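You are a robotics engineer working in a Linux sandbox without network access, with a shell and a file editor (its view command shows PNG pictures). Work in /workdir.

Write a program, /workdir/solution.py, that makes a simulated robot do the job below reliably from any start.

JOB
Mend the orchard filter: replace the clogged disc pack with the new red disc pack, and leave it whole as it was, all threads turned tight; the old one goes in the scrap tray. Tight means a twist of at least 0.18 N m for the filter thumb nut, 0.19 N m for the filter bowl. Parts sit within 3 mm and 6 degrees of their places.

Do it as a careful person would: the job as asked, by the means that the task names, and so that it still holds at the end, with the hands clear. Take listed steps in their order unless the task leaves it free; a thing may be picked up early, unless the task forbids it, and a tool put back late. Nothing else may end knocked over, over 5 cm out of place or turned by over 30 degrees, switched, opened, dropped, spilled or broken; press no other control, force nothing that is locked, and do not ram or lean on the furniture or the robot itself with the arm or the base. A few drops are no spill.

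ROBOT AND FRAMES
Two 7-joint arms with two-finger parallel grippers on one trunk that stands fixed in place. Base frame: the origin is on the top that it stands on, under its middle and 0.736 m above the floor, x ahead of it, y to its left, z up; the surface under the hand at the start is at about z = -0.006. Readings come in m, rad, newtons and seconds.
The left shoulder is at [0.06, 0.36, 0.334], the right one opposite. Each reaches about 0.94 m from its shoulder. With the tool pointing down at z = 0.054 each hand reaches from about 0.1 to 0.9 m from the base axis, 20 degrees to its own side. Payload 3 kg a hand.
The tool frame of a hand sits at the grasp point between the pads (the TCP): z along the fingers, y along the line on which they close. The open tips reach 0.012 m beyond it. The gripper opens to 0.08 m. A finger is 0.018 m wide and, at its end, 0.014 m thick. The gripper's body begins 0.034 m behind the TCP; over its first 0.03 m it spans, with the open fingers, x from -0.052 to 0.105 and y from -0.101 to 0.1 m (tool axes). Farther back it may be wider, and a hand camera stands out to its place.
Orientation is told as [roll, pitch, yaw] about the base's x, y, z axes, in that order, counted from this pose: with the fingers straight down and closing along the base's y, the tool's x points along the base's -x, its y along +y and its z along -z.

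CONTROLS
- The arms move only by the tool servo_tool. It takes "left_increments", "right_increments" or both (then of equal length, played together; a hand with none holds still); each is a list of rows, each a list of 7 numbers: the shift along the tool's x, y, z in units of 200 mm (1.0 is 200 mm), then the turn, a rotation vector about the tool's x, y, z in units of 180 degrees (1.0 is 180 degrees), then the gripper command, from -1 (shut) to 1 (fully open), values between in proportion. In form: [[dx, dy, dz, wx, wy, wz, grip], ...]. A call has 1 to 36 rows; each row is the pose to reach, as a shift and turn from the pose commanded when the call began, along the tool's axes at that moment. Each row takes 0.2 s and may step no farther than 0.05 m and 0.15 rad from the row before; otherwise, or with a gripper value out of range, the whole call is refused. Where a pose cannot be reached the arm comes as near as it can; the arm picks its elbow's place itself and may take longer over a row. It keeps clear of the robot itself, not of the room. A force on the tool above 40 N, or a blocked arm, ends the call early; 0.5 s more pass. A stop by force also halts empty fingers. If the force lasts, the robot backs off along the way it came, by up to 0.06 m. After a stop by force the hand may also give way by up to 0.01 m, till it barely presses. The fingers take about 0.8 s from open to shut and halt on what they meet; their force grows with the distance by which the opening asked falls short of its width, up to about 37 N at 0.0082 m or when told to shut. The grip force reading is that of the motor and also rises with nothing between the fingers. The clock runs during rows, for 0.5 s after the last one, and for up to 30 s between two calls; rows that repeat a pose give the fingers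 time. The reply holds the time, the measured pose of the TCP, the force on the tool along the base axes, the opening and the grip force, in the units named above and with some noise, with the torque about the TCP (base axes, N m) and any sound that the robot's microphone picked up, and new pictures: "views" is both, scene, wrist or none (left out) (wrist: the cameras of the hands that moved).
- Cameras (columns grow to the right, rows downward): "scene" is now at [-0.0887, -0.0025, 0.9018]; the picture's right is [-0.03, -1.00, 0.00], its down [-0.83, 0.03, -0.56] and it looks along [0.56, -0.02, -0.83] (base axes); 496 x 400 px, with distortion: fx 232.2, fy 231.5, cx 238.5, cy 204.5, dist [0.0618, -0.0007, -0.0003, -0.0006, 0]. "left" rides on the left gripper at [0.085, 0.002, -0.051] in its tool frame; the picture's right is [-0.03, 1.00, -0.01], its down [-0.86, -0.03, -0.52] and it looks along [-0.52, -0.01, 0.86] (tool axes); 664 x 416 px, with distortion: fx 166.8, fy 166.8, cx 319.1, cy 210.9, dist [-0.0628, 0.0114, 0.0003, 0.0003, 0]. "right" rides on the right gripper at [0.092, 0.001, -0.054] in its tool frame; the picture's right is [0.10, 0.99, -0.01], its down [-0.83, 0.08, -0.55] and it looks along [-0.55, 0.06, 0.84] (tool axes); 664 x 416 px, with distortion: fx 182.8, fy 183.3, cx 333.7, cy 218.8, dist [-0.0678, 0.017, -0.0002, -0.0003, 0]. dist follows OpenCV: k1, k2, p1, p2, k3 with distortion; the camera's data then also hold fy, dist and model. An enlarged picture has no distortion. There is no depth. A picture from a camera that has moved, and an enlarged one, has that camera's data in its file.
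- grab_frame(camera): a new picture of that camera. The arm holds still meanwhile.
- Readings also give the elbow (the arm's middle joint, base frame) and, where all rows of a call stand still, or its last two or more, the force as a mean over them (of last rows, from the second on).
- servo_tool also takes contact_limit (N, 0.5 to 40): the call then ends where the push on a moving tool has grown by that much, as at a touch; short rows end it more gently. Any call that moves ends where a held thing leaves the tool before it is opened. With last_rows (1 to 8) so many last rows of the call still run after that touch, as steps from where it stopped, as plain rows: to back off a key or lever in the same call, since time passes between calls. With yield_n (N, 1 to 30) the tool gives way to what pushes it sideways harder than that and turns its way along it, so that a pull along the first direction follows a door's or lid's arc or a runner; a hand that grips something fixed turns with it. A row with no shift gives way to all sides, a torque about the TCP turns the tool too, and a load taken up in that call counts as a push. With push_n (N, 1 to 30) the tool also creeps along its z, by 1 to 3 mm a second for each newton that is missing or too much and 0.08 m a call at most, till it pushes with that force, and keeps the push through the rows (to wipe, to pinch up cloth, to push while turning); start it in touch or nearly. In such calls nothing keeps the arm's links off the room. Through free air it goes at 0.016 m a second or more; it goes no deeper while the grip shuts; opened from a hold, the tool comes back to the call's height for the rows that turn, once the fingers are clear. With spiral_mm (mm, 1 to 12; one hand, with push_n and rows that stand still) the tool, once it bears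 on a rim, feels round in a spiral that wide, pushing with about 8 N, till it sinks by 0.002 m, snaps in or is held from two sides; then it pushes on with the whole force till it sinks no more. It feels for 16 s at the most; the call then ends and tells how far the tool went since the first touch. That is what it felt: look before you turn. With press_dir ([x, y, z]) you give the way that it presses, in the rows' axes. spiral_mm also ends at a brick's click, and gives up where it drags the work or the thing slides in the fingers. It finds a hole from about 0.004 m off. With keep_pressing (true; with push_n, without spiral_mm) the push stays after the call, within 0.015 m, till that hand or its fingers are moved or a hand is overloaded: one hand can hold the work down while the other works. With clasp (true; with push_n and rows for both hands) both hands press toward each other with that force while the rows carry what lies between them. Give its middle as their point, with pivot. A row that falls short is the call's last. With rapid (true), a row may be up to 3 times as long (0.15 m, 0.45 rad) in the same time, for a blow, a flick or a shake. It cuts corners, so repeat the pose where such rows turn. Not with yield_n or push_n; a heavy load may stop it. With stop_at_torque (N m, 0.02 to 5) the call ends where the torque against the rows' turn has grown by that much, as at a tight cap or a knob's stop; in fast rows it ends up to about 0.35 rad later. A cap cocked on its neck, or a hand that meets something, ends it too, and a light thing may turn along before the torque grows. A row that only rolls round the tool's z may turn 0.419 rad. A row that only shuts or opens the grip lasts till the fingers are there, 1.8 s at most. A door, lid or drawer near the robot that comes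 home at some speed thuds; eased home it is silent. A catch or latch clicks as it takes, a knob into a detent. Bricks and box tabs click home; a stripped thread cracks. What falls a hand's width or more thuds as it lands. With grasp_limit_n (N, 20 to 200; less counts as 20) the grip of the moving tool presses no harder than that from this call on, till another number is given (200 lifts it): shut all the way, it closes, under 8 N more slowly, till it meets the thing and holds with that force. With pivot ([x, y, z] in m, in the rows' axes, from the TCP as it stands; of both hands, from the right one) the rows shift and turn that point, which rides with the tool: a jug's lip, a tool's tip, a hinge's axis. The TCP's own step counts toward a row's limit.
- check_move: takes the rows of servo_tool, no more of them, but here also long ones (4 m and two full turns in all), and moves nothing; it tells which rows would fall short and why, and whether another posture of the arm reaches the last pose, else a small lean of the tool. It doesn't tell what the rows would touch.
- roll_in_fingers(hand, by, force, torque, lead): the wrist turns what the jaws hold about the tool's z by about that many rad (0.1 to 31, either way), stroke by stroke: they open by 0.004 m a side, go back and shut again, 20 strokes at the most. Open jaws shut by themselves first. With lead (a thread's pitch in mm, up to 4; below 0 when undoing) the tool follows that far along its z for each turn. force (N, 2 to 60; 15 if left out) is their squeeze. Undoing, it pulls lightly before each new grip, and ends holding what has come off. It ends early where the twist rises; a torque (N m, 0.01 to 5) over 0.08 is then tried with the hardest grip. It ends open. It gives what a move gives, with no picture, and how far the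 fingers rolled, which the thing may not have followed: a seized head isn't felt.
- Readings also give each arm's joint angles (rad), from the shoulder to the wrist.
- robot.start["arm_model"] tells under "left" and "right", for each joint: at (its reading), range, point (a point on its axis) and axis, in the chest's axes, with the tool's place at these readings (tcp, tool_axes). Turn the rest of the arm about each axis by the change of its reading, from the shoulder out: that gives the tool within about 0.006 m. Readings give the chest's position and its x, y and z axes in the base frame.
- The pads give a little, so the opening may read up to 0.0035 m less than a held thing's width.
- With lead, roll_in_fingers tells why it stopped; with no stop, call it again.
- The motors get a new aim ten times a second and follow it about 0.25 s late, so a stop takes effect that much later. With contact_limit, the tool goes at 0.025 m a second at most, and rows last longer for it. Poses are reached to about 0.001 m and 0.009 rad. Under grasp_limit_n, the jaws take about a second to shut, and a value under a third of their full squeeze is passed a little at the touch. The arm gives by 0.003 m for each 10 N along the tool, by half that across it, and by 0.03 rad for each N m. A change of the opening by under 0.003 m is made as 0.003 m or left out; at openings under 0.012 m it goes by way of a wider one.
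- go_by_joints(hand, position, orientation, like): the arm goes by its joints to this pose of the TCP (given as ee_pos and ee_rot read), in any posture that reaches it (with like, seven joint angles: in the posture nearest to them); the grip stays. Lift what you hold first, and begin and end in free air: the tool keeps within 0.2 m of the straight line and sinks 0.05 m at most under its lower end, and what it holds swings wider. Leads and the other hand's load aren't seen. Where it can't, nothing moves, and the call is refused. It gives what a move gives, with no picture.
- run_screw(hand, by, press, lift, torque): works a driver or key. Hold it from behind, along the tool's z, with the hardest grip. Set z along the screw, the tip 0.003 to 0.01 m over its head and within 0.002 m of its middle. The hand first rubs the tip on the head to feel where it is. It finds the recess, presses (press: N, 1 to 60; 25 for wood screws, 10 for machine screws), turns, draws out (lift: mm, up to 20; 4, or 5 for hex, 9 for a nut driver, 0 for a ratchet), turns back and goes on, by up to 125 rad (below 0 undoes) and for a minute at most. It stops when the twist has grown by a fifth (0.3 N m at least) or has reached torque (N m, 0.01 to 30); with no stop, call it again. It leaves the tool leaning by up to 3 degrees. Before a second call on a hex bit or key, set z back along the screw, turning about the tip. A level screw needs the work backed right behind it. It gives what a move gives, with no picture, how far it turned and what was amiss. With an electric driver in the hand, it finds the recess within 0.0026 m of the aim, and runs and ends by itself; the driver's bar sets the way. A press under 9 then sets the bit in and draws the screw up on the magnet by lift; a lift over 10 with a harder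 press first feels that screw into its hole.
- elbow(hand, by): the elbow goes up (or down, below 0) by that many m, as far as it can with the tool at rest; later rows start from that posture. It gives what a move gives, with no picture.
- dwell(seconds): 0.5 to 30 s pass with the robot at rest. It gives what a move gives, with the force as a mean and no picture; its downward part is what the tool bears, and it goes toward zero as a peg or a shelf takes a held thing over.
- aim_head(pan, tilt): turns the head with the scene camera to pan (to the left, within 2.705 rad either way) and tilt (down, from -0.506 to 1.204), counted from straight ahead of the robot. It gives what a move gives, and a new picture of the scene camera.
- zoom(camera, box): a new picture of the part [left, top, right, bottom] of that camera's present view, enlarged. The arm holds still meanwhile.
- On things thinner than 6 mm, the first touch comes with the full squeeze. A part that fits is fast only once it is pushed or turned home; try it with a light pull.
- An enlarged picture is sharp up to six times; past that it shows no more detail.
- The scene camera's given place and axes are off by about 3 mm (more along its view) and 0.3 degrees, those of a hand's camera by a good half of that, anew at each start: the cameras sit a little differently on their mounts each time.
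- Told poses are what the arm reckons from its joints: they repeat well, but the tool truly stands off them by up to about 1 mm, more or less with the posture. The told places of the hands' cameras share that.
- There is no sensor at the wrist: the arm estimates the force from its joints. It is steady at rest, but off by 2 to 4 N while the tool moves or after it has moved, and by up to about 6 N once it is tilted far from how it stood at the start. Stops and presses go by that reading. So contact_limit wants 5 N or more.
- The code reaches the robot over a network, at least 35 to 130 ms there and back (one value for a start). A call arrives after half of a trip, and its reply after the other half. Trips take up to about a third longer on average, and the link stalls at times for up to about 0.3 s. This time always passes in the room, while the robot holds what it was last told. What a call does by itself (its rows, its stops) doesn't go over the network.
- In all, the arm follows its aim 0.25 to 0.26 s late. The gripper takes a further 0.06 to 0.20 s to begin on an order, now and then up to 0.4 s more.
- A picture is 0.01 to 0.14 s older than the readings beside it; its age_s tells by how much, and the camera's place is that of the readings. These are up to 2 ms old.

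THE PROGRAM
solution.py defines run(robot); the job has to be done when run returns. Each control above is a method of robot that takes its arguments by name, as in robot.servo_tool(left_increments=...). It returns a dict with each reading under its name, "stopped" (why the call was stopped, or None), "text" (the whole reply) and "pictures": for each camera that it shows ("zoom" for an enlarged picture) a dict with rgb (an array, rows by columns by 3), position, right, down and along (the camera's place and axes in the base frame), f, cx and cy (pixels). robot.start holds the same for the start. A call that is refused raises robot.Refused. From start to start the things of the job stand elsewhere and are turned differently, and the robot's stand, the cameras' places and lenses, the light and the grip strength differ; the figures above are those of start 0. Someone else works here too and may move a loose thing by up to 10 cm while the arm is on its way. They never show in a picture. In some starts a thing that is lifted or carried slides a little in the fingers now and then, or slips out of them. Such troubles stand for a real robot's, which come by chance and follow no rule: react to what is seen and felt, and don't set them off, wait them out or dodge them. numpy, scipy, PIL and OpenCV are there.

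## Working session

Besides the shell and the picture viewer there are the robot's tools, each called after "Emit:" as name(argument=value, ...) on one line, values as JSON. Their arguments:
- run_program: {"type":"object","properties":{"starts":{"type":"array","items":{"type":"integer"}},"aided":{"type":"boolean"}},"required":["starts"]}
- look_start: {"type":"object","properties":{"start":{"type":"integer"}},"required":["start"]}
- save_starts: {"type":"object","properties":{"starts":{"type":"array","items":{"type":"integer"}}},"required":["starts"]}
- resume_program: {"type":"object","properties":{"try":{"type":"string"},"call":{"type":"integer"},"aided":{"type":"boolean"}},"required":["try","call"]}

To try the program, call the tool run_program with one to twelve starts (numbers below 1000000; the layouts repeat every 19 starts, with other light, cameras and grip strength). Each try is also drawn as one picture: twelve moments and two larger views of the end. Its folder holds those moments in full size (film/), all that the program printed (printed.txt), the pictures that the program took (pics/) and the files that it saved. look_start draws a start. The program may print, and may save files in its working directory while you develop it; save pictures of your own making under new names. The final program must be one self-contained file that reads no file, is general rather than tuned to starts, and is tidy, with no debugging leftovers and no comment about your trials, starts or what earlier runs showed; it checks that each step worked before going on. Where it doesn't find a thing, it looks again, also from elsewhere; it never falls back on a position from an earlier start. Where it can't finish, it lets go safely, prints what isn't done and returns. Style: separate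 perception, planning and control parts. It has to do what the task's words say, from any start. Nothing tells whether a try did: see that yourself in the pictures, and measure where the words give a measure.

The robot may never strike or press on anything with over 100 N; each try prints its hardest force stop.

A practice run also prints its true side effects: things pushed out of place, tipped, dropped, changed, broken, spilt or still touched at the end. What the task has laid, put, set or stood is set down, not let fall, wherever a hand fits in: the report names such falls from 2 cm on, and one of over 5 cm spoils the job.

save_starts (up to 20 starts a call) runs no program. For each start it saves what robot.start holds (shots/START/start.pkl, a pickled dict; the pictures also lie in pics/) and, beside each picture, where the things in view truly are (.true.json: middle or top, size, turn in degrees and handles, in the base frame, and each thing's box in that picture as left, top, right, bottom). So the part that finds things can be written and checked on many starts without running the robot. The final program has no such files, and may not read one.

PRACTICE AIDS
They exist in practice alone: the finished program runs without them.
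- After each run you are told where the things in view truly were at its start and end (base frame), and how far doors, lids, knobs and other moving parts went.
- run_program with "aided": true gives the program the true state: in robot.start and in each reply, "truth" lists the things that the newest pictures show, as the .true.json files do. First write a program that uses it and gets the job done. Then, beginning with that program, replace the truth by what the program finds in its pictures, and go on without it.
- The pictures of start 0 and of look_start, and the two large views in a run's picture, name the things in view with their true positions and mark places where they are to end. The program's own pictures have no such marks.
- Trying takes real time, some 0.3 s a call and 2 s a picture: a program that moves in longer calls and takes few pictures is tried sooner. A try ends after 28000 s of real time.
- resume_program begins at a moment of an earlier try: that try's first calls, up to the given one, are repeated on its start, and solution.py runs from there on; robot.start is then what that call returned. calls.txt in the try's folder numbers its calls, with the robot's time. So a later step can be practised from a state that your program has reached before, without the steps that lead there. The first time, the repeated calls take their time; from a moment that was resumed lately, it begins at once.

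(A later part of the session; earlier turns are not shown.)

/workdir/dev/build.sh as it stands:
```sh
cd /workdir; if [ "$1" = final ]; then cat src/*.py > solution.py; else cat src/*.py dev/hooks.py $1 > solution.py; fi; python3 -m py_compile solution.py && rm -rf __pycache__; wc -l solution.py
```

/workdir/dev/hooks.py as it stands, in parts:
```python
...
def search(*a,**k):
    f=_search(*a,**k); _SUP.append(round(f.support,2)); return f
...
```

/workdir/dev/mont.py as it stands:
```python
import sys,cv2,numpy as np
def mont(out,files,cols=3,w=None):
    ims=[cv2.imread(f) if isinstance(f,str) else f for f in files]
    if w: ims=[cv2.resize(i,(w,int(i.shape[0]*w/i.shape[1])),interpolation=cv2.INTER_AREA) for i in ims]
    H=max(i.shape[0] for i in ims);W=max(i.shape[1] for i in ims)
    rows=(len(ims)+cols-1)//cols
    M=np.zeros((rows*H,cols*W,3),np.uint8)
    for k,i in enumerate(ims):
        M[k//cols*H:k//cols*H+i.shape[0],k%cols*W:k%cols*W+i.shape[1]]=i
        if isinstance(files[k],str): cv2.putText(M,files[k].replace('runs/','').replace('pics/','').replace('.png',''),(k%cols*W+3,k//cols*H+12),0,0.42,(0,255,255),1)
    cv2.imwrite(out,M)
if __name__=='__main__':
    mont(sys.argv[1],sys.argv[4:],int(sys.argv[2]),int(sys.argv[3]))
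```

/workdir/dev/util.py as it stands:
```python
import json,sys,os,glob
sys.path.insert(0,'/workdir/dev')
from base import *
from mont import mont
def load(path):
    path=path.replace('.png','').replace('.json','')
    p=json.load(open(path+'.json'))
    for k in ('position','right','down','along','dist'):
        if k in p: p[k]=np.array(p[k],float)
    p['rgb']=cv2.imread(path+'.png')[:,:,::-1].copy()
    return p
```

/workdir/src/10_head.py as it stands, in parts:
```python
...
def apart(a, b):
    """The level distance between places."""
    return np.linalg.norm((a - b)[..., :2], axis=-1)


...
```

```bash
cd /workdir && cat > dev/seg.sh <<'E'
# seg.sh rundir from to : compact log
awk -v a=$2 -v b=$3 '{n=substr($1,2)+0} n>=a&&n<=b' /workdir/runs/$1/dev.log | grep -v PRED | cut -c1-${4:-190} | awk '{k=$3; if((k=="check:"||k=="UNCLEAR")&&(p=="check:"||p=="UNCLEAR")){n++} else {if(n)print "      ... x" n; n=0; print}; p=k}'
E
grep -h OFFAIM runs/039_*/dev.log | cut -c1-200| head; grep TROUBLE runs/039_start1004/dev.log runs/039_start1005/dev.log; n=$(grep "slipped" runs/039_start1005/dev.log | head -1 | cut -c2-4); sh dev/seg.sh 039_start1005 $((n-22)) $((n+60))
```

```text
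runs/039_start1004/dev.log:[152 250] TROUBLE a part slipped out of the fingers
runs/039_start1004/dev.log:[244 388] TROUBLE a part slipped out of the fingers
runs/039_start1004/dev.log:[537 762] TROUBLE a part slipped out of the fingers
runs/039_start1004/dev.log:[552 783] TROUBLE the arm has no room to get there
runs/039_start1004/dev.log:[561 813] TROUBLE the arm has no room to get there
runs/039_start1004/dev.log:[593 869] TROUBLE the bowl is not to be found within reach
runs/039_start1004/dev.log:[620 925] TROUBLE the arm has no room to get there
runs/039_start1004/dev.log:[652 980] TROUBLE the bowl is not to be found within reach
runs/039_start1004/dev.log:[679 1037] TROUBLE the arm has no room to get there
runs/039_start1004/dev.log:[711 1091] TROUBLE the bowl is not to be found within reach
runs/039_start1004/dev.log:[738 1147] TROUBLE the arm has no room to get there
runs/039_start1004/dev.log:[770 1200] TROUBLE the bowl is not to be found within reach
runs/039_start1004/dev.log:[797 1255] TROUBLE the arm has no room to get there
runs/039_start1004/dev.log:[829 1310] TROUBLE the bowl is not to be found within reach
runs/039_start1005/dev.log:[261 429] TROUBLE a part slipped out of the fingers
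runs/039_start1005/dev.log:[283 461] TROUBLE the arm has no room to get there
runs/039_start1005/dev.log:[292 476] TROUBLE the arm has no room to get there
runs/039_start1005/dev.log:[301 492] TROUBLE the arm has no room to get there
runs/039_start1005/dev.log:[309 505] TROUBLE the arm has no room to get there
runs/039_start1005/dev.log:[319 522] TROUBLE the arm has no room to get there
runs/039_start1005/dev.log:[327 532] TROUBLE the arm has no room to get there
runs/039_start1005/dev.log:[340 553] TROUBLE the arm has no room to get there
runs/039_start1005/dev.log:[340 553] TROUBLE the yellow disc pack is not to be found within reach
runs/039_start1005/dev.log:[359 583] TROUBLE the arm has no room to get there
runs/039_start1005/dev.log:[368 598] TROUBLE the arm has no room to get there
runs/039_start1005/dev.log:[385 627] TROUBLE the arm has no room to get there
runs/039_start1005/dev.log:[395 644] TROUBLE the arm has no room to get there
runs/039_start1005/dev.log:[409 666] TROUBLE the arm has no room to get there
runs/039_start1005/dev.log:[417 679] TROUBLE the arm has no room to get there
runs/039_start1005/dev.log:[417 679] TROUBLE the yellow disc pack is not to be found within reach
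runs/039_start1005/dev.log:[436 707] TROUBLE the arm has no room to get there
runs/039_start1005/dev.log:[445 722] TROUBLE the arm has no room to get there
runs/039_start1005/dev.log:[454 738] TROUBLE the arm has no room to get there
runs/039_start1005/dev.log:[462 751] TROUBLE the arm has no room to get there
runs/039_start1005/dev.log:[472 768] TROUBLE the arm has no room to get there
runs/039_start1005/dev.log:[486 789] TROUBLE the arm has no room to get there
runs/039_start1005/dev.log:[494 802] TROUBLE the arm has no room to get there
runs/039_start1005/dev.log:[494 802] TROUBLE the yellow disc pack is not to be found within reach
runs/039_start1005/dev.log:[513 832] TROUBLE the arm has no room to get there
runs/039_start1005/dev.log:[522 847] TROUBLE the arm has no room to get there
runs/039_start1005/dev.log:[539 875] TROUBLE the arm has no room to get there
runs/039_start1005/dev.log:[549 892] TROUBLE the arm has no room to get there
runs/039_start1005/dev.log:[563 914] TROUBLE the arm has no room to get there
runs/039_start1005/dev.log:[571 927] TROUBLE the arm has no room to get there
runs/039_start1005/dev.log:[571 927] TROUBLE the yellow disc pack is not to be found within reach
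runs/039_start1005/dev.log:[590 955] TROUBLE the arm has no room to get there
runs/039_start1005/dev.log:[599 970] TROUBLE the arm has no room to get there
runs/039_start1005/dev.log:[616 999] TROUBLE the arm has no room to get there
runs/039_start1005/dev.log:[626 1016] TROUBLE the arm has no room to get there
runs/039_start1005/dev.log:[640 1037] TROUBLE the arm has no room to get there
runs/039_start1005/dev.log:[648 1050] TROUBLE the arm has no room to get there
runs/039_start1005/dev.log:[648 1050] TROUBLE the yellow disc pack is not to be found within reach
[241 404]    at [438. -33.  77.] yaw 105 tilt 42 gaps [25. 25. 25. 10.] q [ 0.7  0.3  0.2  2.1 -0.6  1.3 -0.6]
[243 405]    find_upright red disc pack [0.97] off [ 0.1 -0.3  0.7] lean 0.0 ERR [-0.1 -0.6  0.6] lean 0.0/0 0.1s
[243 405] install yellow disc pack
[243 405] pick_up yellow disc pack
[246 410]    at [ 449. -287.  101.] yaw 15 tilt 30 gaps [103. 103. 103.  73.] q [ 0.3  0.4 -0.1  2.2  0.   1.1 -0.1]
[248 411]    find_loose yellow disc pack [0.84, 0.91] off [ 0.1  0.3 11.6] lean 1.2 ERR [-0.1  0.3  0.7] lean 1.2/0 1.3s
[250 415]    at [ 401. -300.   10.] yaw 30 tilt 42 gaps [ 7.  7.  6. -9.] q [ 0.3  0.4 -0.1  2.4 -0.2  1.1 -0.1]
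[252 416]    find_loose yellow disc pack [0.91, 0.95] off [-0.5 -0.1 11. ] lean 0.0 ERR [-0.6  0.2  0.3] lean 0.0/0 1.4s
[259 426]    find_held yellow disc pack [0.85] hold [-5.5 -0.   6. ] tilt 43.3 (was [-5.7  0.   6.1] 41.9) ERR [0.5 0.1 0. ] lean 1.5/0 0.1s
[259 426] put_on yellow disc pack
[261 429]     servo_tool stopped in row 11 (right hand): the held thing left the tool; the commanded pose is now the measured one z 195.7 F [-1.4 -0.3  1.1] Tz 0.32 w 0.0025
[261 429] TROUBLE a part slipped out of the fingers
[263 432] install yellow disc pack
[266 435]    at [438. -33.  99.] yaw 105 tilt 42 gaps [47. 47. 47. 28.] q [ 0.7  0.3  0.2  2.1 -0.6  1.3 -0.6]
[268 436]    find_upright yellow disc pack [0.96] NONE 0.1s
[268 436] pick_up yellow disc pack
[272 444]    at [ 440. -125.  101.] yaw -60 tilt 30 gaps [84. 84. 51. 51.] q [ 0.4  0.2 -0.   2.4  0.8  0.8  0.7]
[274 445]    find_loose yellow disc pack [0.27, 0.38] NONE 1.2s
[277 454]    at [402. -34. 250.] yaw 105 tilt 30 gaps [164. 164. 163. 128.] q [ 0.6  0.1  0.3  2.2 -0.5  1.3 -0.7]
[281 460]    at [ 389. -189.  101.] yaw -15 tilt 30 gaps [73. 73. 63. 45.] q [ 0.4  0.3 -0.1  2.4  0.3  1.   0.3]
[283 461]    find_loose yellow disc pack [0.31, 0.88] off [-0.7  1.2 16.6] lean 89.0 ERR [-0.7 -0.7 -4.5] lean 89.0/90 1.4s
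[283 461] TROUBLE the arm has no room to get there
[286 469]    at [ 400. -600.  420.] yaw 0 tilt 0 gaps [178. 178. 178. 178.] q [ 0.1 -0.6 -0.6  2.3 -0.3  1.3 -0.3]
[290 475]    at [ 395. -188.  101.] yaw -15 tilt 30 gaps [73. 73. 63. 55.] q [ 0.3  0.3 -0.   2.4  0.3  1.   0.3]
[292 476]    find_loose yellow disc pack [0.29, 0.92] off [-5.6  0.6 19.3] lean 89.8 ERR [-0.1 -0.3 -1.8] lean 89.8/90 1.4s
[292 476] TROUBLE the arm has no room to get there
[295 484]    at [415.  92. 101.] yaw 120 tilt 30 gaps [87. 66. 36. 13.] q [ 0.8  0.6  0.3  1.8 -0.7  1.2 -0.6]
[297 485]    find_loose yellow disc pack [0.26, 0.58] NONE 1.3s
[299 491]    at [515. -97. 101.] yaw 15 tilt 30 gaps [98. 98. 85. 74.] q [0.4 0.7 0.  1.7 0.1 1.3 0.2]
[301 492]    find_loose yellow disc pack [0.24, 0.56] off [-24.5  12.6   9.6] lean 89.0 ERR [101.1  76.7 -11.6] lean 89.0/90 1.3s
[301 492] TROUBLE the arm has no room to get there
[303 498]    at [337.  -2. 260.] yaw 105 tilt 30 gaps [98. 78. 43.  8.] q [ 0.7  0.   0.4  2.2 -0.4  1.3 -0.6]
[307 504]    at [ 390. -188.  101.] yaw -15 tilt 30 gaps [73. 73. 63. 45.] q [ 0.3  0.3 -0.   2.4  0.3  1.   0.3]
[309 505]    find_loose yellow disc pack [0.3, 0.7] off [ 0.4  0.5 27.1] lean 83.6 ERR [ 0.7 -0.5  6. ] lean 83.6/90 1.3s
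[309 505] TROUBLE the arm has no room to get there
[312 514]    at [565. -15. 260.] yaw 135 tilt 30 gaps [222. 222. 213. 213.] q [ 0.5  0.3  0.3  1.9 -0.7  1.  -1.2]
[317 522]    at [ 388. -189.  101.] yaw -15 tilt 30 gaps [73. 73. 63. 45.] q [0.3 0.2 0.  2.4 0.3 1.  0.3]
[319 522]    find_loose yellow disc pack [0.29, 0.85] off [ 1.2  1.3 17.1] lean 89.0 ERR [-0.4 -0.9 -4. ] lean 89.0/90 1.3s
[319 522] TROUBLE the arm has no room to get there
[321 527]    at [ 378. -287.  260.] yaw 15 tilt 30 gaps [207. 207.  84.  72.] q [ 0.3 -0.2 -0.1  2.5 -0.   1.4  0. ]
```

View /workdir/runs/039_start1005/film.png

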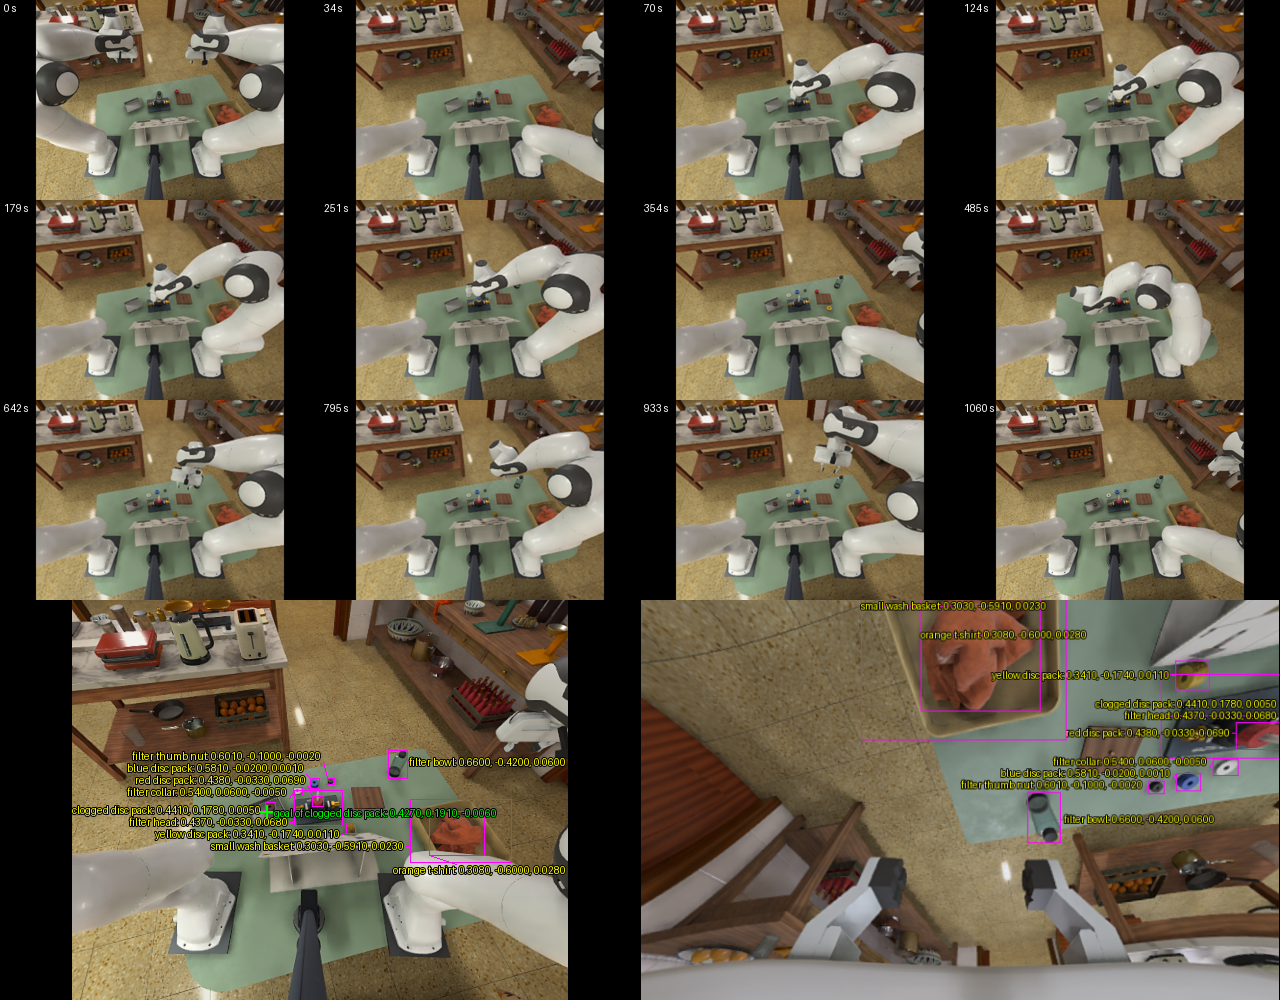

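```bash
cd /workdir; sh dev/seg.sh 039_start1004 515 594 200
```

```text
[518 731]    at [415. -22. 157.] yaw 45 tilt 0 gaps [112. 104. 104.  95.] q [ 0.4  0.   0.4  2.4 -0.   0.7 -0. ]
[520 731]    find_upright thumb nut [0.99] off [ 0.  -0.1 -4.1] lean 0.0 ERR [-0.3 -0.1  0.2] lean 0.0/0 0.1s
[520 731] install bowl
[520 731] pick_up bowl
[523 736]    at [ 716. -237.  229.] yaw 120 tilt 30 gaps [165. 148. 130. 130.] q [ 0.2  0.4  0.2  1.8 -0.7  1.  -1.2]
[525 737]    find_loose bowl [0.82, 0.61] off [  0.    0.2 129.3] lean 0.0 ERR [ 0.7  0.1 -0.4] lean 0.0/0 4.8s
[527 747]    at [ 741. -280.  134.] yaw 0 tilt 0 gaps [20. 20. 12. 12.] q [ 0.1  0.6  0.   1.6 -0.   0.9  0.1]
[529 748]    find_loose bowl [0.84, 0.57] off [ -0.9   0.2 130.5] lean 0.0 ERR [-0.1  0.3  0.1] lean 0.0/0 4.9s
[537 762]     servo_tool stopped in row 3 (right hand): the held thing left the tool; the commanded pose is now the measured one z 184.4 F [-0.8 -0.5 -0.2] Tz 0.02 w 0.0
[537 762] TROUBLE a part slipped out of the fingers
[539 764] install bowl
[539 764] pick_up bowl
[542 770]    at [ 715. -237.  228.] yaw 120 tilt 30 gaps [165. 165. 131. 131.] q [ 0.2  0.4  0.2  1.9 -0.7  1.  -1.2]
[544 771]    find_loose bowl [0.19, 0.33] NONE 4.6s
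[546 777]    at [ 715. -237.  258.] yaw 120 tilt 30 gaps [190. 190. 171. 171.] q [ 0.1  0.4  0.2  1.8 -0.7  1.  -1.4]
[550 782]    at [ 801. -155.  228.] yaw 165 tilt 30 gaps [177. 171. 156. 147.] q [ 0.1  0.4  0.3  1.9 -0.8  0.5 -1.9]
[552 783]    find_loose bowl [0.2, 0.83] off [-0.3  1.  27.9] lean 89.0 ERR [0.4 0.3 0.3] lean 89.0/91 4.7s
[552 783] TROUBLE the arm has no room to get there
[555 795]    at [ 400. -600.  420.] yaw 0 tilt 0 gaps [170. 170. 170. 170.] q [-0.5 -0.5 -0.1  2.3 -0.   1.3 -0.6]
[559 812]    at [ 800. -153.  228.] yaw 165 tilt 30 gaps [177. 171. 156. 147.] q [ 0.1  0.4  0.3  1.9 -0.8  0.5 -1.9]
[561 813]    find_loose bowl [0.16, 0.86] off [ 0.5 -1.4 28.3] lean 88.9 ERR [ 0.3 -0.1  0.8] lean 88.9/91 4.9s
[561 813] TROUBLE the arm has no room to get there
[563 821]    at [471.  17. 228.] yaw 120 tilt 30 gaps [182. 182. 182. 173.] q [ 0.7  0.4  0.4  1.8 -0.6  1.3 -0.7]
[565 822]    find_loose bowl [0.39, 0.44] NONE 4.6s
[567 828]    at [407.  19. 228.] yaw 120 tilt 30 gaps [192. 178. 140. 132.] q [ 0.7  0.3  0.5  1.9 -0.6  1.3 -0.7]
[569 829]    find_loose bowl [0.65, 0.75] off [-15.9  -0.5 145.7] lean 14.2 ERR [-385.9  172.3   58.4] lean 14.2/91 4.9s
[571 838]    at [ 550. -250.  260.] yaw 90 tilt 30 gaps [196. 153.  56.  16.] q [ 0.3  0.1  0.1  2.2 -0.5  1.2 -0.9]
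[575 843]    at [565. -15. 260.] yaw 135 tilt 30 gaps [208. 205. 200. 191.] q [ 0.4  0.3  0.3  1.9 -0.7  1.  -1.2]
[579 849]    at [ 355. -257.  328.] yaw 60 tilt 30 gaps [67. 62. 62. 62.] q [ 0.3 -0.4  0.2  2.5 -0.2  1.5 -0.5]
[583 855]    at [337.  -2. 260.] yaw 105 tilt 30 gaps [176. 167. 167. 148.] q [ 0.6  0.   0.5  2.2 -0.4  1.3 -0.6]
[587 860]    at [395.  23. 228.] yaw 120 tilt 30 gaps [187. 179. 141. 133.] q [ 0.7  0.3  0.5  1.9 -0.6  1.3 -0.6]
[589 861]    find_loose bowl [0.63, 0.67] off [ -2.2  -9.  137.4] lean 0.0 ERR [-388.8  182.    48.3] lean 0.0/91 4.9s
[591 868]    at [402. 163. 260.] yaw 165 tilt 30 gaps [197. 197. 197. 163.] q [ 0.6  0.3  0.6  1.9 -0.8  1.  -1.3]
[593 869] TROUBLE the bowl is not to be found within reach
```

View /workdir/runs/039_start1004/film.png

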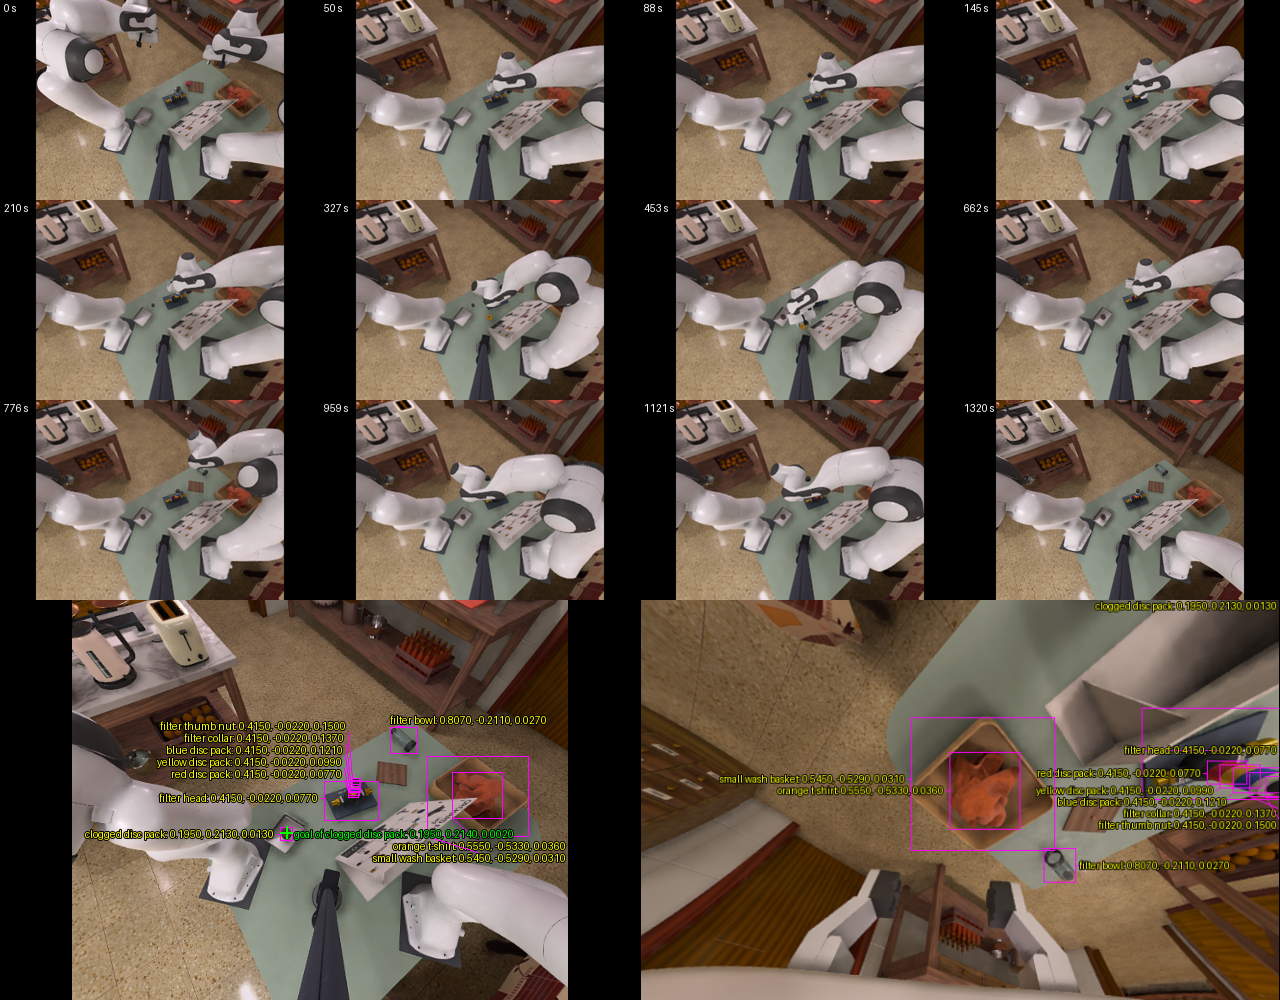

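```bash
cd /workdir && cat > dev/t25.py <<'E'
exec(open('/workdir/dev/lib.py').read())
import re,os
nruns=0
for f in sorted(glob.glob('runs/0[2-9]*/dev.log')):
    d=os.path.dirname(f); L=open(f).read().split('\n')
    if not any('get_ready' in l for l in L[:3]) or len(L)<80: continue
    nruns+=1
    for i,l in enumerate(L):
        if 'TROUBLE a part slipped' in l or 'no longer in the fingers' in l:
            n=int(l[1:].split()[0])
            try: D=pickle.load(open(f'{d}/b{n:03d}.pkl','rb'))
            except Exception: continue
            name=D['load']; p=D['aim'][0]
            if name is None:
                name=[m for m in L[:i] if re.search(r'\] (pick_up|take_off) ',m)][-1].split(' ',3)[3]
            tn={'collar':'filter collar','thumb nut':'filter thumb nut','bowl':'filter bowl'}.get(name,name); o=None
            for g in sorted(glob.glob(d+'/f[0-9]*.pkl')):
                if int(os.path.basename(g)[1:4])>n:
                    o=pickle.load(open(g,'rb'))[3].get(tn)
                    if o: break
            step=[m for m in L[:i] if re.search(r'\] (pick_up|take_off|park|put_on|discard)',m)][-1].split(' ')[2]
            print(d[5:],n,step,name,np.round(1000*p),'->',o and (np.round(1000*apart(np.array(o['centre']),p)),round(1000*o['centre'][2]),o['tilt']),'OK' if 'mended' in open(d+'/printed.txt').read() else 'FAIL')
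print(nruns)
E
python3 dev/t25.py
```

```text
023_start14 157 take_off yellow disc pack [475. -82. 154.] -> (np.float64(0.0), 97, 0) FAIL
024_start14 208 pick_up red disc pack [ 582. -275.   73.] -> (np.float64(10.0), 15, 0) OK
024_start14 334 put_on collar [571. -78. 141.] -> (np.float64(81.0), 1, 0) OK
024_start7 262 put_on yellow disc pack [ 600. -258.   85.] -> (np.float64(57.0), 2, 0) OK
027_start17 54 park bowl [ 620. -440.  165.] -> (np.float64(15.0), 60, 0) OK
027_start17 371 park bowl [ 552. -429.  222.] -> (np.float64(17.0), 60, 0) OK
028_start20 569 pick_up bowl [ 660. -479.  186.] -> (np.float64(1.0), 69, 0) OK
028_start22 138 park blue disc pack [285.  43. 195.] -> (np.float64(165.0), 3, 180) OK
028_start26 141 take_off blue disc pack [500. -52. 163.] -> (np.float64(0.0), 114, 0) OK
028_start26 389 park collar [ 640. -320.   46.] -> (np.float64(1.0), -4, 0) OK
028_start29 457 put_on bowl [358. 117. 190.] -> (np.float64(52.0), 66, 0) OK
032_start20 47 take_off bowl [489. -38. 233.] -> (np.float64(1.0), 134, 0) FAIL
032_start20 492 put_on bowl [ 634. -389.  185.] -> (np.float64(57.0), 69, 0) FAIL
032_start52 333 put_on thumb nut [470.   1. 137.] -> (np.float64(78.0), 4, 180) OK
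032_start60 147 park blue disc pack [ 700. -180.   50.] -> (np.float64(9.0), 3, 0) OK
032_start66 144 take_off blue disc pack [472.  90. 168.] -> (np.float64(0.0), 123, 0) OK
035_start20 140 park blue disc pack [ 519. -200.   90.] -> (np.float64(7.0), 10, 0) OK
035_start25 366 put_on thumb nut [ 537. -181.  143.] -> (np.float64(48.0), 1, 0) OK
035_start30 290 pick_up blue disc pack [639. -80.  59.] -> (np.float64(2.0), 2, 0) OK
035_start35 114 park thumb nut [344. 114. 144.] -> (np.float64(139.0), 13, 90) OK
036_start103 297 put_on blue disc pack [ 610. -122.  130.] -> (np.float64(8.0), 2, 0) OK
036_start105 184 take_off clogged disc pack [472.  64. 100.] -> (np.float64(116.0), 7, 180) OK
036_start106 379 put_on thumb nut [530.  80. 206.] -> (np.float64(37.0), 150, 0) OK
039_start1004 152 park blue disc pack [460. 141.  58.] -> (np.float64(9.0), 9, 0) FAIL
039_start1004 244 park red disc pack [633. -68.  59.] -> (np.float64(30.0), 9, 0) FAIL
039_start1004 537 pick_up bowl [ 740. -280.  184.] -> (np.float64(96.0), 27, 91) FAIL
039_start1005 261 put_on yellow disc pack [415. -82. 196.] -> (np.float64(118.0), 11, 90) FAIL
039_start1007 276 pick_up blue disc pack [640. -40.  64.] -> (np.float64(24.0), 5, 0) OK
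93
```

```bash
cd /workdir && sh dev/build.sh final && cmp solution.py my/final_038.py && echo same && wc -l solution.py && cat src/80_job.py
```

```text
1651 solution.py
same
1651 solution.py
class Job:
    """The steps of the repair. Each checks its outcome and raises Trouble where that is wrong."""

    def __init__(self, robot):
        self.troubles = (Trouble, robot.Refused)
        self.arm, self.idle_arm = Arm(robot, "right"), Arm(robot, "left")
        self.eyes = Eyes(robot, self.arm)
        self.bench = Bench()
        self.overview = None    # the latest from the head
        self.load = None        # the part in the fingers
        self.hold = None        # its pose in the tool's frame
        self.missed = []        # tool poses that the arm was held up on its way to

    def steps(self):
        """The whole job, as a series of what is to be done and the call that does it."""
        yield "find the filter and the tray", self.get_ready
        taken_off = []
        while (part := self.bench.stack[-1]) is not CLOGGED:
            yield f"take the {part.name} off", partial(self.remove, part)
            taken_off.append(part)
        yield "put the clogged pack in the tray", self.discard
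        for part in (RED, *reversed(taken_off)):
            yield f"fit the {part.name}", partial(self.install, part)
        yield "leave the clogged pack in the tray", self.check_tray

    def shortcomings(self):
        """What is not yet where it belongs, in words."""
        places = self.bench.places
        if not (CLOGGED in places and TRAY in places and self.bench.in_tray(places[CLOGGED])):
            yield "the clogged pack is not in the tray"
        for part in (RED, YELLOW, BLUE, COLLAR, NUT, BOWL):
            if part not in self.bench.stack:
                yield f"the {part.name} is not on the filter"

    def persist(self, step):
        """Does the step, trying anew after a trouble."""
        for left in reversed(range(ATTEMPTS)):
            try:
                return step()
            except self.troubles as trouble:
                with suppress(*self.troubles):
                    self.recover(trouble)
                if not left:
                    raise
                print(f"Trying again, since {trouble}.")

    def recover(self, trouble):
        """Notes where a part was lost, and frees the hand unless it carries one."""
        if self.load and not self.arm.holds(self.load):
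            self.bench.places[self.load] = resting(self.load, self.bench.under(self.arm.pose))
            self.load = None
        if not self.load:
            self.let_go()
            if isinstance(trouble, NoRoom):
                self.arm.untangle()

    # ---- getting about ----

    def burden(self):
        """Points over the fingers and what they hold, in the tool's frame."""
        if self.load:
            return np.vstack([fingers(self.load.width), corners_of(self.load, self.hold)])
        return fingers(self.arm.opening)

    def approach(self, tools, lift=0.0, ahead=0.0):
        """Returns the first tool pose that is in reach, having gone so far over and ahead of it."""
        self.arm.keep_elbow_up()
        choices = list(itertools.islice(distinct(tools), 40))
        choices.sort(key=lambda tool: sum(tool.is_near(other, 0.05, 0.5) for other in self.missed))
        for tool in choices:
            over = tool.shifted(lift * UP)
            end = over.shifted(ahead * heading(yaw_of(tool)))
            for path in self.bench.routes(self.arm.aim, end, self.burden(), bool(self.load)):
                whole = path + glide(end, over) + glide(over, tool)
                if (self.bench.clears(self.arm.linkage, self.arm.angles, whole)
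                        and self.arm.can_follow(whole)):
                    if self.arm.follow(path):
                        return tool
                    self.missed.append(tool)
                    self.arm.rise(HOVER)
                    raise Trouble("the arm was held up")
        raise NoRoom("the arm has no room to get there")

    def grasp(self, part, pose, tool):
        """Comes down on the part from over it and shuts the fingers."""
        self.arm.move(tool.at_height(self.arm.aim.p[2]))
        if self.arm.feel_to(tool.p[2], 1.5 * TOUCH) and self.arm.pose.p[2] > tool.p[2] + 0.002:
            raise Trouble(f"something is in the way of the fingers at the {part.name}")
        self.arm.centre(tool.p)
        self.hold = self.arm.pose.inverse() @ pose
        self.shut_on(part)

    def shut_on(self, part):
        self.arm.open_to(0)
        if not self.arm.holds(part):
            raise Trouble(f"the fingers missed the {part.name}")

    def let_go(self):
        """Opens the fingers and lifts them clear."""
        if self.arm.opening == 0:
            self.arm.open_to(min(WIDE_OPEN, self.arm.reading("grip_width") + PLAY))
        self.load = None
        if self.arm.aim.p[2] < TALLEST:
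            self.arm.rise(HOVER)

    # ---- looking ----

    def look_from_head(self):
        self.approach([ASIDE])
        return Overview(self.eyes.from_head(TABLE_AREA), self.bench.table)

    def look_from_above(self, place):
        self.approach(self.bench.views(place, 0.26, self.burden()))
        return Overview(self.eyes.from_hand(place + polygon(0.17, 8)), self.bench.table)

    def overviews(self, place):
        """Looks for something from over the place, then from the head, then from all round."""
        yield self.look_from_above(place)
        yield self.look_from_head()
        for spot in sorted(LOOKOUTS, key=lambda spot: apart(spot, place)):
            yield self.look_from_above(spot)

    def survey(self):
        """Notes where the filter, the tray and everything that could be in the way stands."""
        self.overview = self.look_from_head()
        places = self.bench.places
        for thing in (HEAD, BOARD, TRAY):
            pose = self.overview.find_flat(thing, places.get(thing))
            for spot in [] if thing is BOARD else LOOKOUTS:
                pose = pose or self.look_from_above(spot).find_flat(thing, places.get(thing))
            if pose is None and thing is not BOARD:
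                raise Trouble(f"the {thing.name} is not to be seen")
            if pose and (thing not in places or apart(pose.p, places[thing].p) > 0.008):
                places[thing] = pose
            if thing in places:
                self.overview.explain(thing, places[thing])
        self.note_clutter()

    def note_clutter(self):
        for thing, pose in self.bench.everything().items():
            self.overview.explain(thing, pose)
        self.bench.clutter, self.bench.on_table = self.overview.clutter(), self.overview.on_table

    def look_at(self, part, pose):
        """A picture from the hand of the part, if it is at or near that pose."""
        return self.eyes.from_hand(around(corners_of(part, pose)[:, None], 0.012))

    def see_seated(self, part, reach=0.009):
        """Goes over the part's seat and returns the part's pose there, or None."""
        self.arm.open_to(part.width + PLAY)
        seat = self.bench.seat(part)
        grips = self.bench.grips(part, seat, self.bench.tilt_for(part))
        self.approach(grips, self.bench.lift_for(part))
        guess = seat.p + part.thread / 2 * UP
        return find_upright(self.eyes.from_hand(around(guess, 0.024 + reach)), part, guess, reach)

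    def see_filter(self):
        """Checks from beside it that the filter stands where it is thought to."""
        head = self.bench.places[HEAD]
        picture = self.eyes.from_hand(around(head.p + SPINDLE_TIP * UP, 0.03))
        if self.bench.stack:
            top = self.bench.stack[-1]
            pose = find_upright(picture, top, self.bench.seat(top).p, 0.009)
        else:
            pose = find_spindle(picture, head)
        if pose is None:
            self.survey()
            raise Trouble("the filter is not where it stood")
        if apart(pose.p, head.p) > 0.0025:
            self.bench.shift_filter((pose.p - head.p) * LEVEL)

    def see_load(self):
        """Measures how the part sits in the fingers; if it sits badly, it is put down."""
        part = self.load
        picture = self.look_at(part, self.arm.pose @ self.hold)
        hold = find_held(picture, part, self.arm.pose, self.hold)
        if not self.arm.holds(part):
            raise Trouble(f"the {part.name} is no longer in the fingers")
        if hold is None:
            self.park(part)
            raise Trouble(f"the {part.name} did not sit well in the fingers")
        self.hold = hold

    def see_loose(self, part):
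        """The pose of a loose part under the hand, or None if it is no longer there."""
        last = self.bench.places[part]
        return find_loose(self.look_at(part, last), part, spot_under(part, last))

    def see_near(self, part, spot):
        """Goes to look at the spot and returns the pose of the loose part there, or None."""
        views = self.bench.views(spot, part.foot + 0.1, self.burden())
        self.approach(views, ahead=0.04 + 0.4 * part.foot)
        pose = find_loose(self.eyes.from_hand(spot + polygon(part.foot + 0.05, 8)), part, spot)
        return pose if pose and not self.bench.on_spindle(pose) else None

    def guesses(self, part):
        """Spots to look for a loose part: where it was last, then wherever it seems to show."""
        last = self.bench.places.get(part)
        if last:
            yield spot_under(part, last)
        for overview in self.overviews(self.bench.under(last or self.bench.places[HEAD])):
            for pose in overview.sightings(part, 3):
                yield self.bench.under(pose)

    def is_on_filter(self, part):
        """Tells whether the part is on the filter; one that is lost may have fallen onto it."""
        head = self.bench.places[HEAD]
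        loose = part is not self.load and part not in self.bench.stack
        near = apart(self.bench.places.get(part, head).p, head.p) < 0.06
        if loose and near and self.see_seated(part):
            self.bench.places.pop(part, None)
            self.bench.stack.append(part)
        return part in self.bench.stack

    # ---- the steps ----

    def get_ready(self):
        """Parks the idle arm, surveys the table and trues both cameras up."""
        self.idle_arm.rest()
        self.idle_arm.travel(sweep(self.idle_arm.aim, IDLE))
        self.arm.open_to(WIDE_OPEN)
        self.bench = Bench()
        self.survey()
        for spot in LOOKOUTS:
            self.approach(self.bench.views(spot, 0.26, self.burden()))
            if self.eyes.calibrate():
                break
        bowl = self.see_seated(BOWL, reach=0.024)
        if bowl is None:
            raise Trouble("the bowl is not to be seen on the filter")
        error = self.bench.seat(BOWL).p - bowl.p
        self.eyes.scene_error += error * LEVEL
        self.bench.places = {HEAD: self.bench.places[HEAD].shifted(-error)}
        self.survey()
        for pose in self.overview.sightings(RED, 1):
            self.bench.places[RED] = resting(RED, self.bench.under(pose))
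            self.note_clutter()

    def remove(self, part):
        self.take(part)
        self.park(part)

    def discard(self):
        self.take(CLOGGED)
        way_out = self.arm.aim
        try:
            tool = self.approach(self.bench.scrappings(CLOGGED, self.hold), HOVER)
        except NoRoom:
            self.park(CLOGGED)
            raise
        self.set_down(CLOGGED, tool)
        pose = self.see_loose(CLOGGED)
        self.approach([way_out])
        self.survey()
        if pose is None or not self.bench.in_tray(pose):
            raise Trouble("the clogged pack does not lie in the tray")

    def check_tray(self):
        self.survey()
        if not any(map(self.bench.in_tray, self.overview.sightings(CLOGGED, 3))):
            self.discard()

    def install(self, part):
        if not self.is_on_filter(part):
            self.fetch(part)
            self.put_on(part)
        if part.pitch:
            self.screw_on(part)
        offset = self.see_fitted(part).p - self.bench.seat(part).p
        if np.any(np.abs(offset) > (0.005, 0.005, 0.002)):
            self.take_off(part)
            raise Trouble(f"the {part.name} was not down on its seat")

    # ---- handling the parts ----

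    def see_fitted(self, part):
        """The pose of a part that has been put on; it counts as lost if it is not there."""
        pose = self.see_seated(part)
        if pose is None:
            self.survey()
            self.bench.places[part] = resting(self.bench.stack.pop(), self.bench.places[HEAD].p)
            raise Trouble(f"the {part.name} is not to be seen on the filter")
        return pose

    def take(self, part):
        if self.is_on_filter(part):
            self.take_off(part)
        elif self.load is not part:
            self.pick_up(part)
        self.see_load()

    def fetch(self, part):
        """Gets hold of a loose part in the way that its seat calls for."""
        tilt = self.bench.tilt_for(part)
        for _ in range(3):
            if self.load is not part:
                self.pick_up(part, tilt)
            self.see_load()
            if abs(tilt_in(self.hold) - tilt) < 8 * DEGREE:
                return
            self.park(part)
        raise Trouble(f"the hand gets no good hold of the {part.name}")

    def grasp_seated(self, part, pose):
        if part.pitch or apart(pose.p, self.bench.places[HEAD].p) > 0.003:
            self.bench.shift_filter((pose.p - self.bench.places[HEAD].p) * LEVEL)
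        self.grasp(part, pose, Pose(pose @ (part.grip * UP), self.arm.aim.R))

    def take_off(self, part):
        """Takes the topmost part off the filter and lifts it clear of the spindle."""
        pose = self.see_seated(part)
        if pose is None:
            self.survey()
            raise Trouble(f"the {part.name} is not to be seen on the filter")
        if part is COLLAR and CLOGGED in self.bench.stack:
            self.bench.shift_filter((pose.p - self.bench.seat(part).p) * UP)
            packs = around(self.bench.seat(self.bench.stack[1]).p, 0.05)
            self.bench.stack[:3] = read_packs(self.eyes.from_hand(packs), self.bench.places[HEAD])
        hover = self.arm.aim.p[2]
        self.grasp_seated(part, pose)
        if part.pitch:
            self.unscrew(part)
        self.load = self.bench.stack.pop()
        if self.arm.feel_to(hover, 2 * TOUCH):
            self.bench.stack.append(part)
            self.load = None
            raise Trouble(f"the {part.name} did not come up freely")

    def reach_for(self, part, pose, tilt):
        """Goes over a loose part, with that tilt if there is room, and looks at it once more.

        Returns the tool pose for taking it, or None if it is not there.
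        """
        for _ in range(2):
            planned = self.bench.places[part] = pose
            self.note_clutter()
            tool = self.approach([tool for choice in (tilt, *OTHER_TILTS)
                                  for tool in self.bench.grips(part, pose, choice)], HOVER)
            pose = self.see_loose(part)
            if pose is None:
                return None
            if apart(pose.p, planned.p) < 0.006 and abs(pose.axis @ planned.axis) > math.cos(0.07):
                break
        self.bench.places[part] = pose @ Pose(R=turn(math.pi * X * (pose.axis @ tool.axis > 0)))
        return tool.shifted(pose.p - planned.p)

    def seek(self, part, tilt):
        """Finds a loose part and goes over it. Returns the tool pose for taking it."""
        for spot in self.guesses(part):
            with suppress(NoRoom):
                pose = self.see_near(part, spot)
                if pose and (tool := self.reach_for(part, pose, tilt)):
                    return tool
            self.bench.places.pop(part, None)
        raise NoRoom(f"the {part.name} is not to be found within reach")

    def pick_up(self, part, tilt=0.0):
        self.arm.open_to(part.width + PLAY)
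        tool = self.seek(part, tilt)
        self.grasp(part, self.bench.places[part], tool)
        self.load = part
        del self.bench.places[part]
        self.arm.rise(HOVER)

    def set_down(self, part, tool):
        """Lowers the part from over that tool pose until it stands, and lets go of it."""
        if not self.arm.feel_to(tool.p[2] - 0.008) or self.arm.pose.p[2] > tool.p[2] + 0.01:
            self.missed.append(tool)
            self.arm.rise(HOVER)
            self.survey()
            raise Trouble(f"the {part.name} found no footing")
        self.bench.places[part] = self.arm.pose @ self.hold
        self.let_go()

    def park(self, part):
        self.set_down(part, self.approach(self.bench.parkings(part, self.hold), 0.04))

    def put_on(self, part):
        """Slips the held part over the spindle, down to its seat or into its thread."""
        fittings = self.bench.fittings(part, self.hold)
        self.approach(fittings, self.bench.lift_for(part) + 0.01, ahead=0.06)
        self.see_filter()
        foot = self.bench.seat(part).p - part.foot * UP
        over_tip = (SPINDLE_TIP + 0.008 - self.bench.seat_height(part)) * UP
        tool = setting(part, self.hold, yaw_of(self.arm.aim), tilt_in(self.hold)).shifted(foot)
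        self.arm.move(tool.at_height(self.arm.aim.p[2]))
        self.see_load()
        tool = setting(part, self.hold, yaw_of(self.arm.aim), tilt_in(self.hold)).shifted(foot)
        self.arm.move(tool.shifted(over_tip), 0.008)
        self.arm.centre(foot, self.hold @ (-part.foot * UP))
        depth = tool.p[2] + part.thread
        self.arm.feel_to(depth - 0.005)
        if self.arm.pose.p[2] > depth + 0.0015:
            self.arm.wiggle_down()
        if self.arm.pose.p[2] > depth + 0.0025:
            raise Trouble(f"the {part.name} caught on its way down")
        if part.pitch:
            self.arm.travel(helix(self.arm.aim, self.arm.aim @ self.hold.p, FIRST_TURN, part.pitch))
            if self.follows_pull():
                raise Trouble(f"the {part.name} has not taken its thread")
        self.bench.stack.append(part)
        self.let_go()

    # ---- the threads ----

    def regrip(self, part, wrist):
        """Lets go, turns the wrist to that angle and grips anew."""
        self.arm.open_to(part.width + 0.01)
        self.arm.roll(wrist - self.arm.wrist)
        self.shut_on(part)

    def follows_pull(self):
        """Tells whether what is in the fingers comes up under a light pull."""
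        before = self.arm.aim
        if not self.arm.feel_to(before.p[2] + 0.007):
            return True
        self.arm.move(before)
        return False

    def unscrew(self, part):
        """Turns the part back, stroke by stroke, until it follows a light pull."""
        seated = self.bench.seat(part).p[2] + part.grip
        while self.arm.aim.p[2] < seated + 2 * part.thread:
            if not self.arm.roll(WRIST_RANGE[0] - self.arm.wrist, part.pitch):
                raise Trouble(f"the {part.name} does not turn")
            if self.arm.aim.p[2] > seated + 0.5 * part.thread and self.follows_pull():
                return
            self.regrip(part, WRIST_RANGE[1])
        raise Trouble(f"the {part.name} does not come off")

    def screw_on(self, part):
        """Turns the part on, stroke by stroke, until it is tight."""
        self.grasp_seated(part, self.see_fitted(part))
        seated = self.bench.seat(part).p[2] + part.grip
        for _ in range(round(2.5 * part.thread / part.pitch)):
            pitch = part.pitch if self.arm.aim.p[2] > seated - 0.001 else 0.0
            free = self.arm.roll(WRIST_RANGE[1] - self.arm.wrist, pitch, stop_at_torque=0.25)
            home = (not free or not pitch) and self.arm.aim.p[2] < seated + 0.003
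            if home and self.tighten(part):
                return self.let_go()
            self.regrip(part, WRIST_RANGE[0])
        raise Trouble(f"the {part.name} does not get tight")

    def tighten(self, part):
        """Turns on slowly, and tells whether that took on average the twist that is asked for."""
        self.arm.open_to(part.width + 0.01)
        self.arm.roll(WRIST_RANGE[0] + 1 - self.arm.wrist)
        unloaded = self.arm.mean_twist(1.0)
        self.shut_on(part)
        return self.arm.mean_twist(1.0) - unloaded >= part.twist

    def finish(self):
        """Puts down whatever is in the fingers and takes the hand away."""
        if self.load:
            self.park(self.load)
        self.approach([ASIDE])


def run(robot):
    job = Job(robot)
    for what, step in job.steps():
        try:
            job.persist(step)
        except job.troubles as trouble:
            print(f"Could not {what}, since {trouble}.")
            for shortcoming in job.shortcomings():
                print(f"Not done: {shortcoming}.")
            break
    else:
        print("The filter is mended, and the clogged pack is in the tray.")
    try:
        job.persist(job.finish)
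    except job.troubles as trouble:
        print(f"The hand is not clear, since {trouble}.")
```

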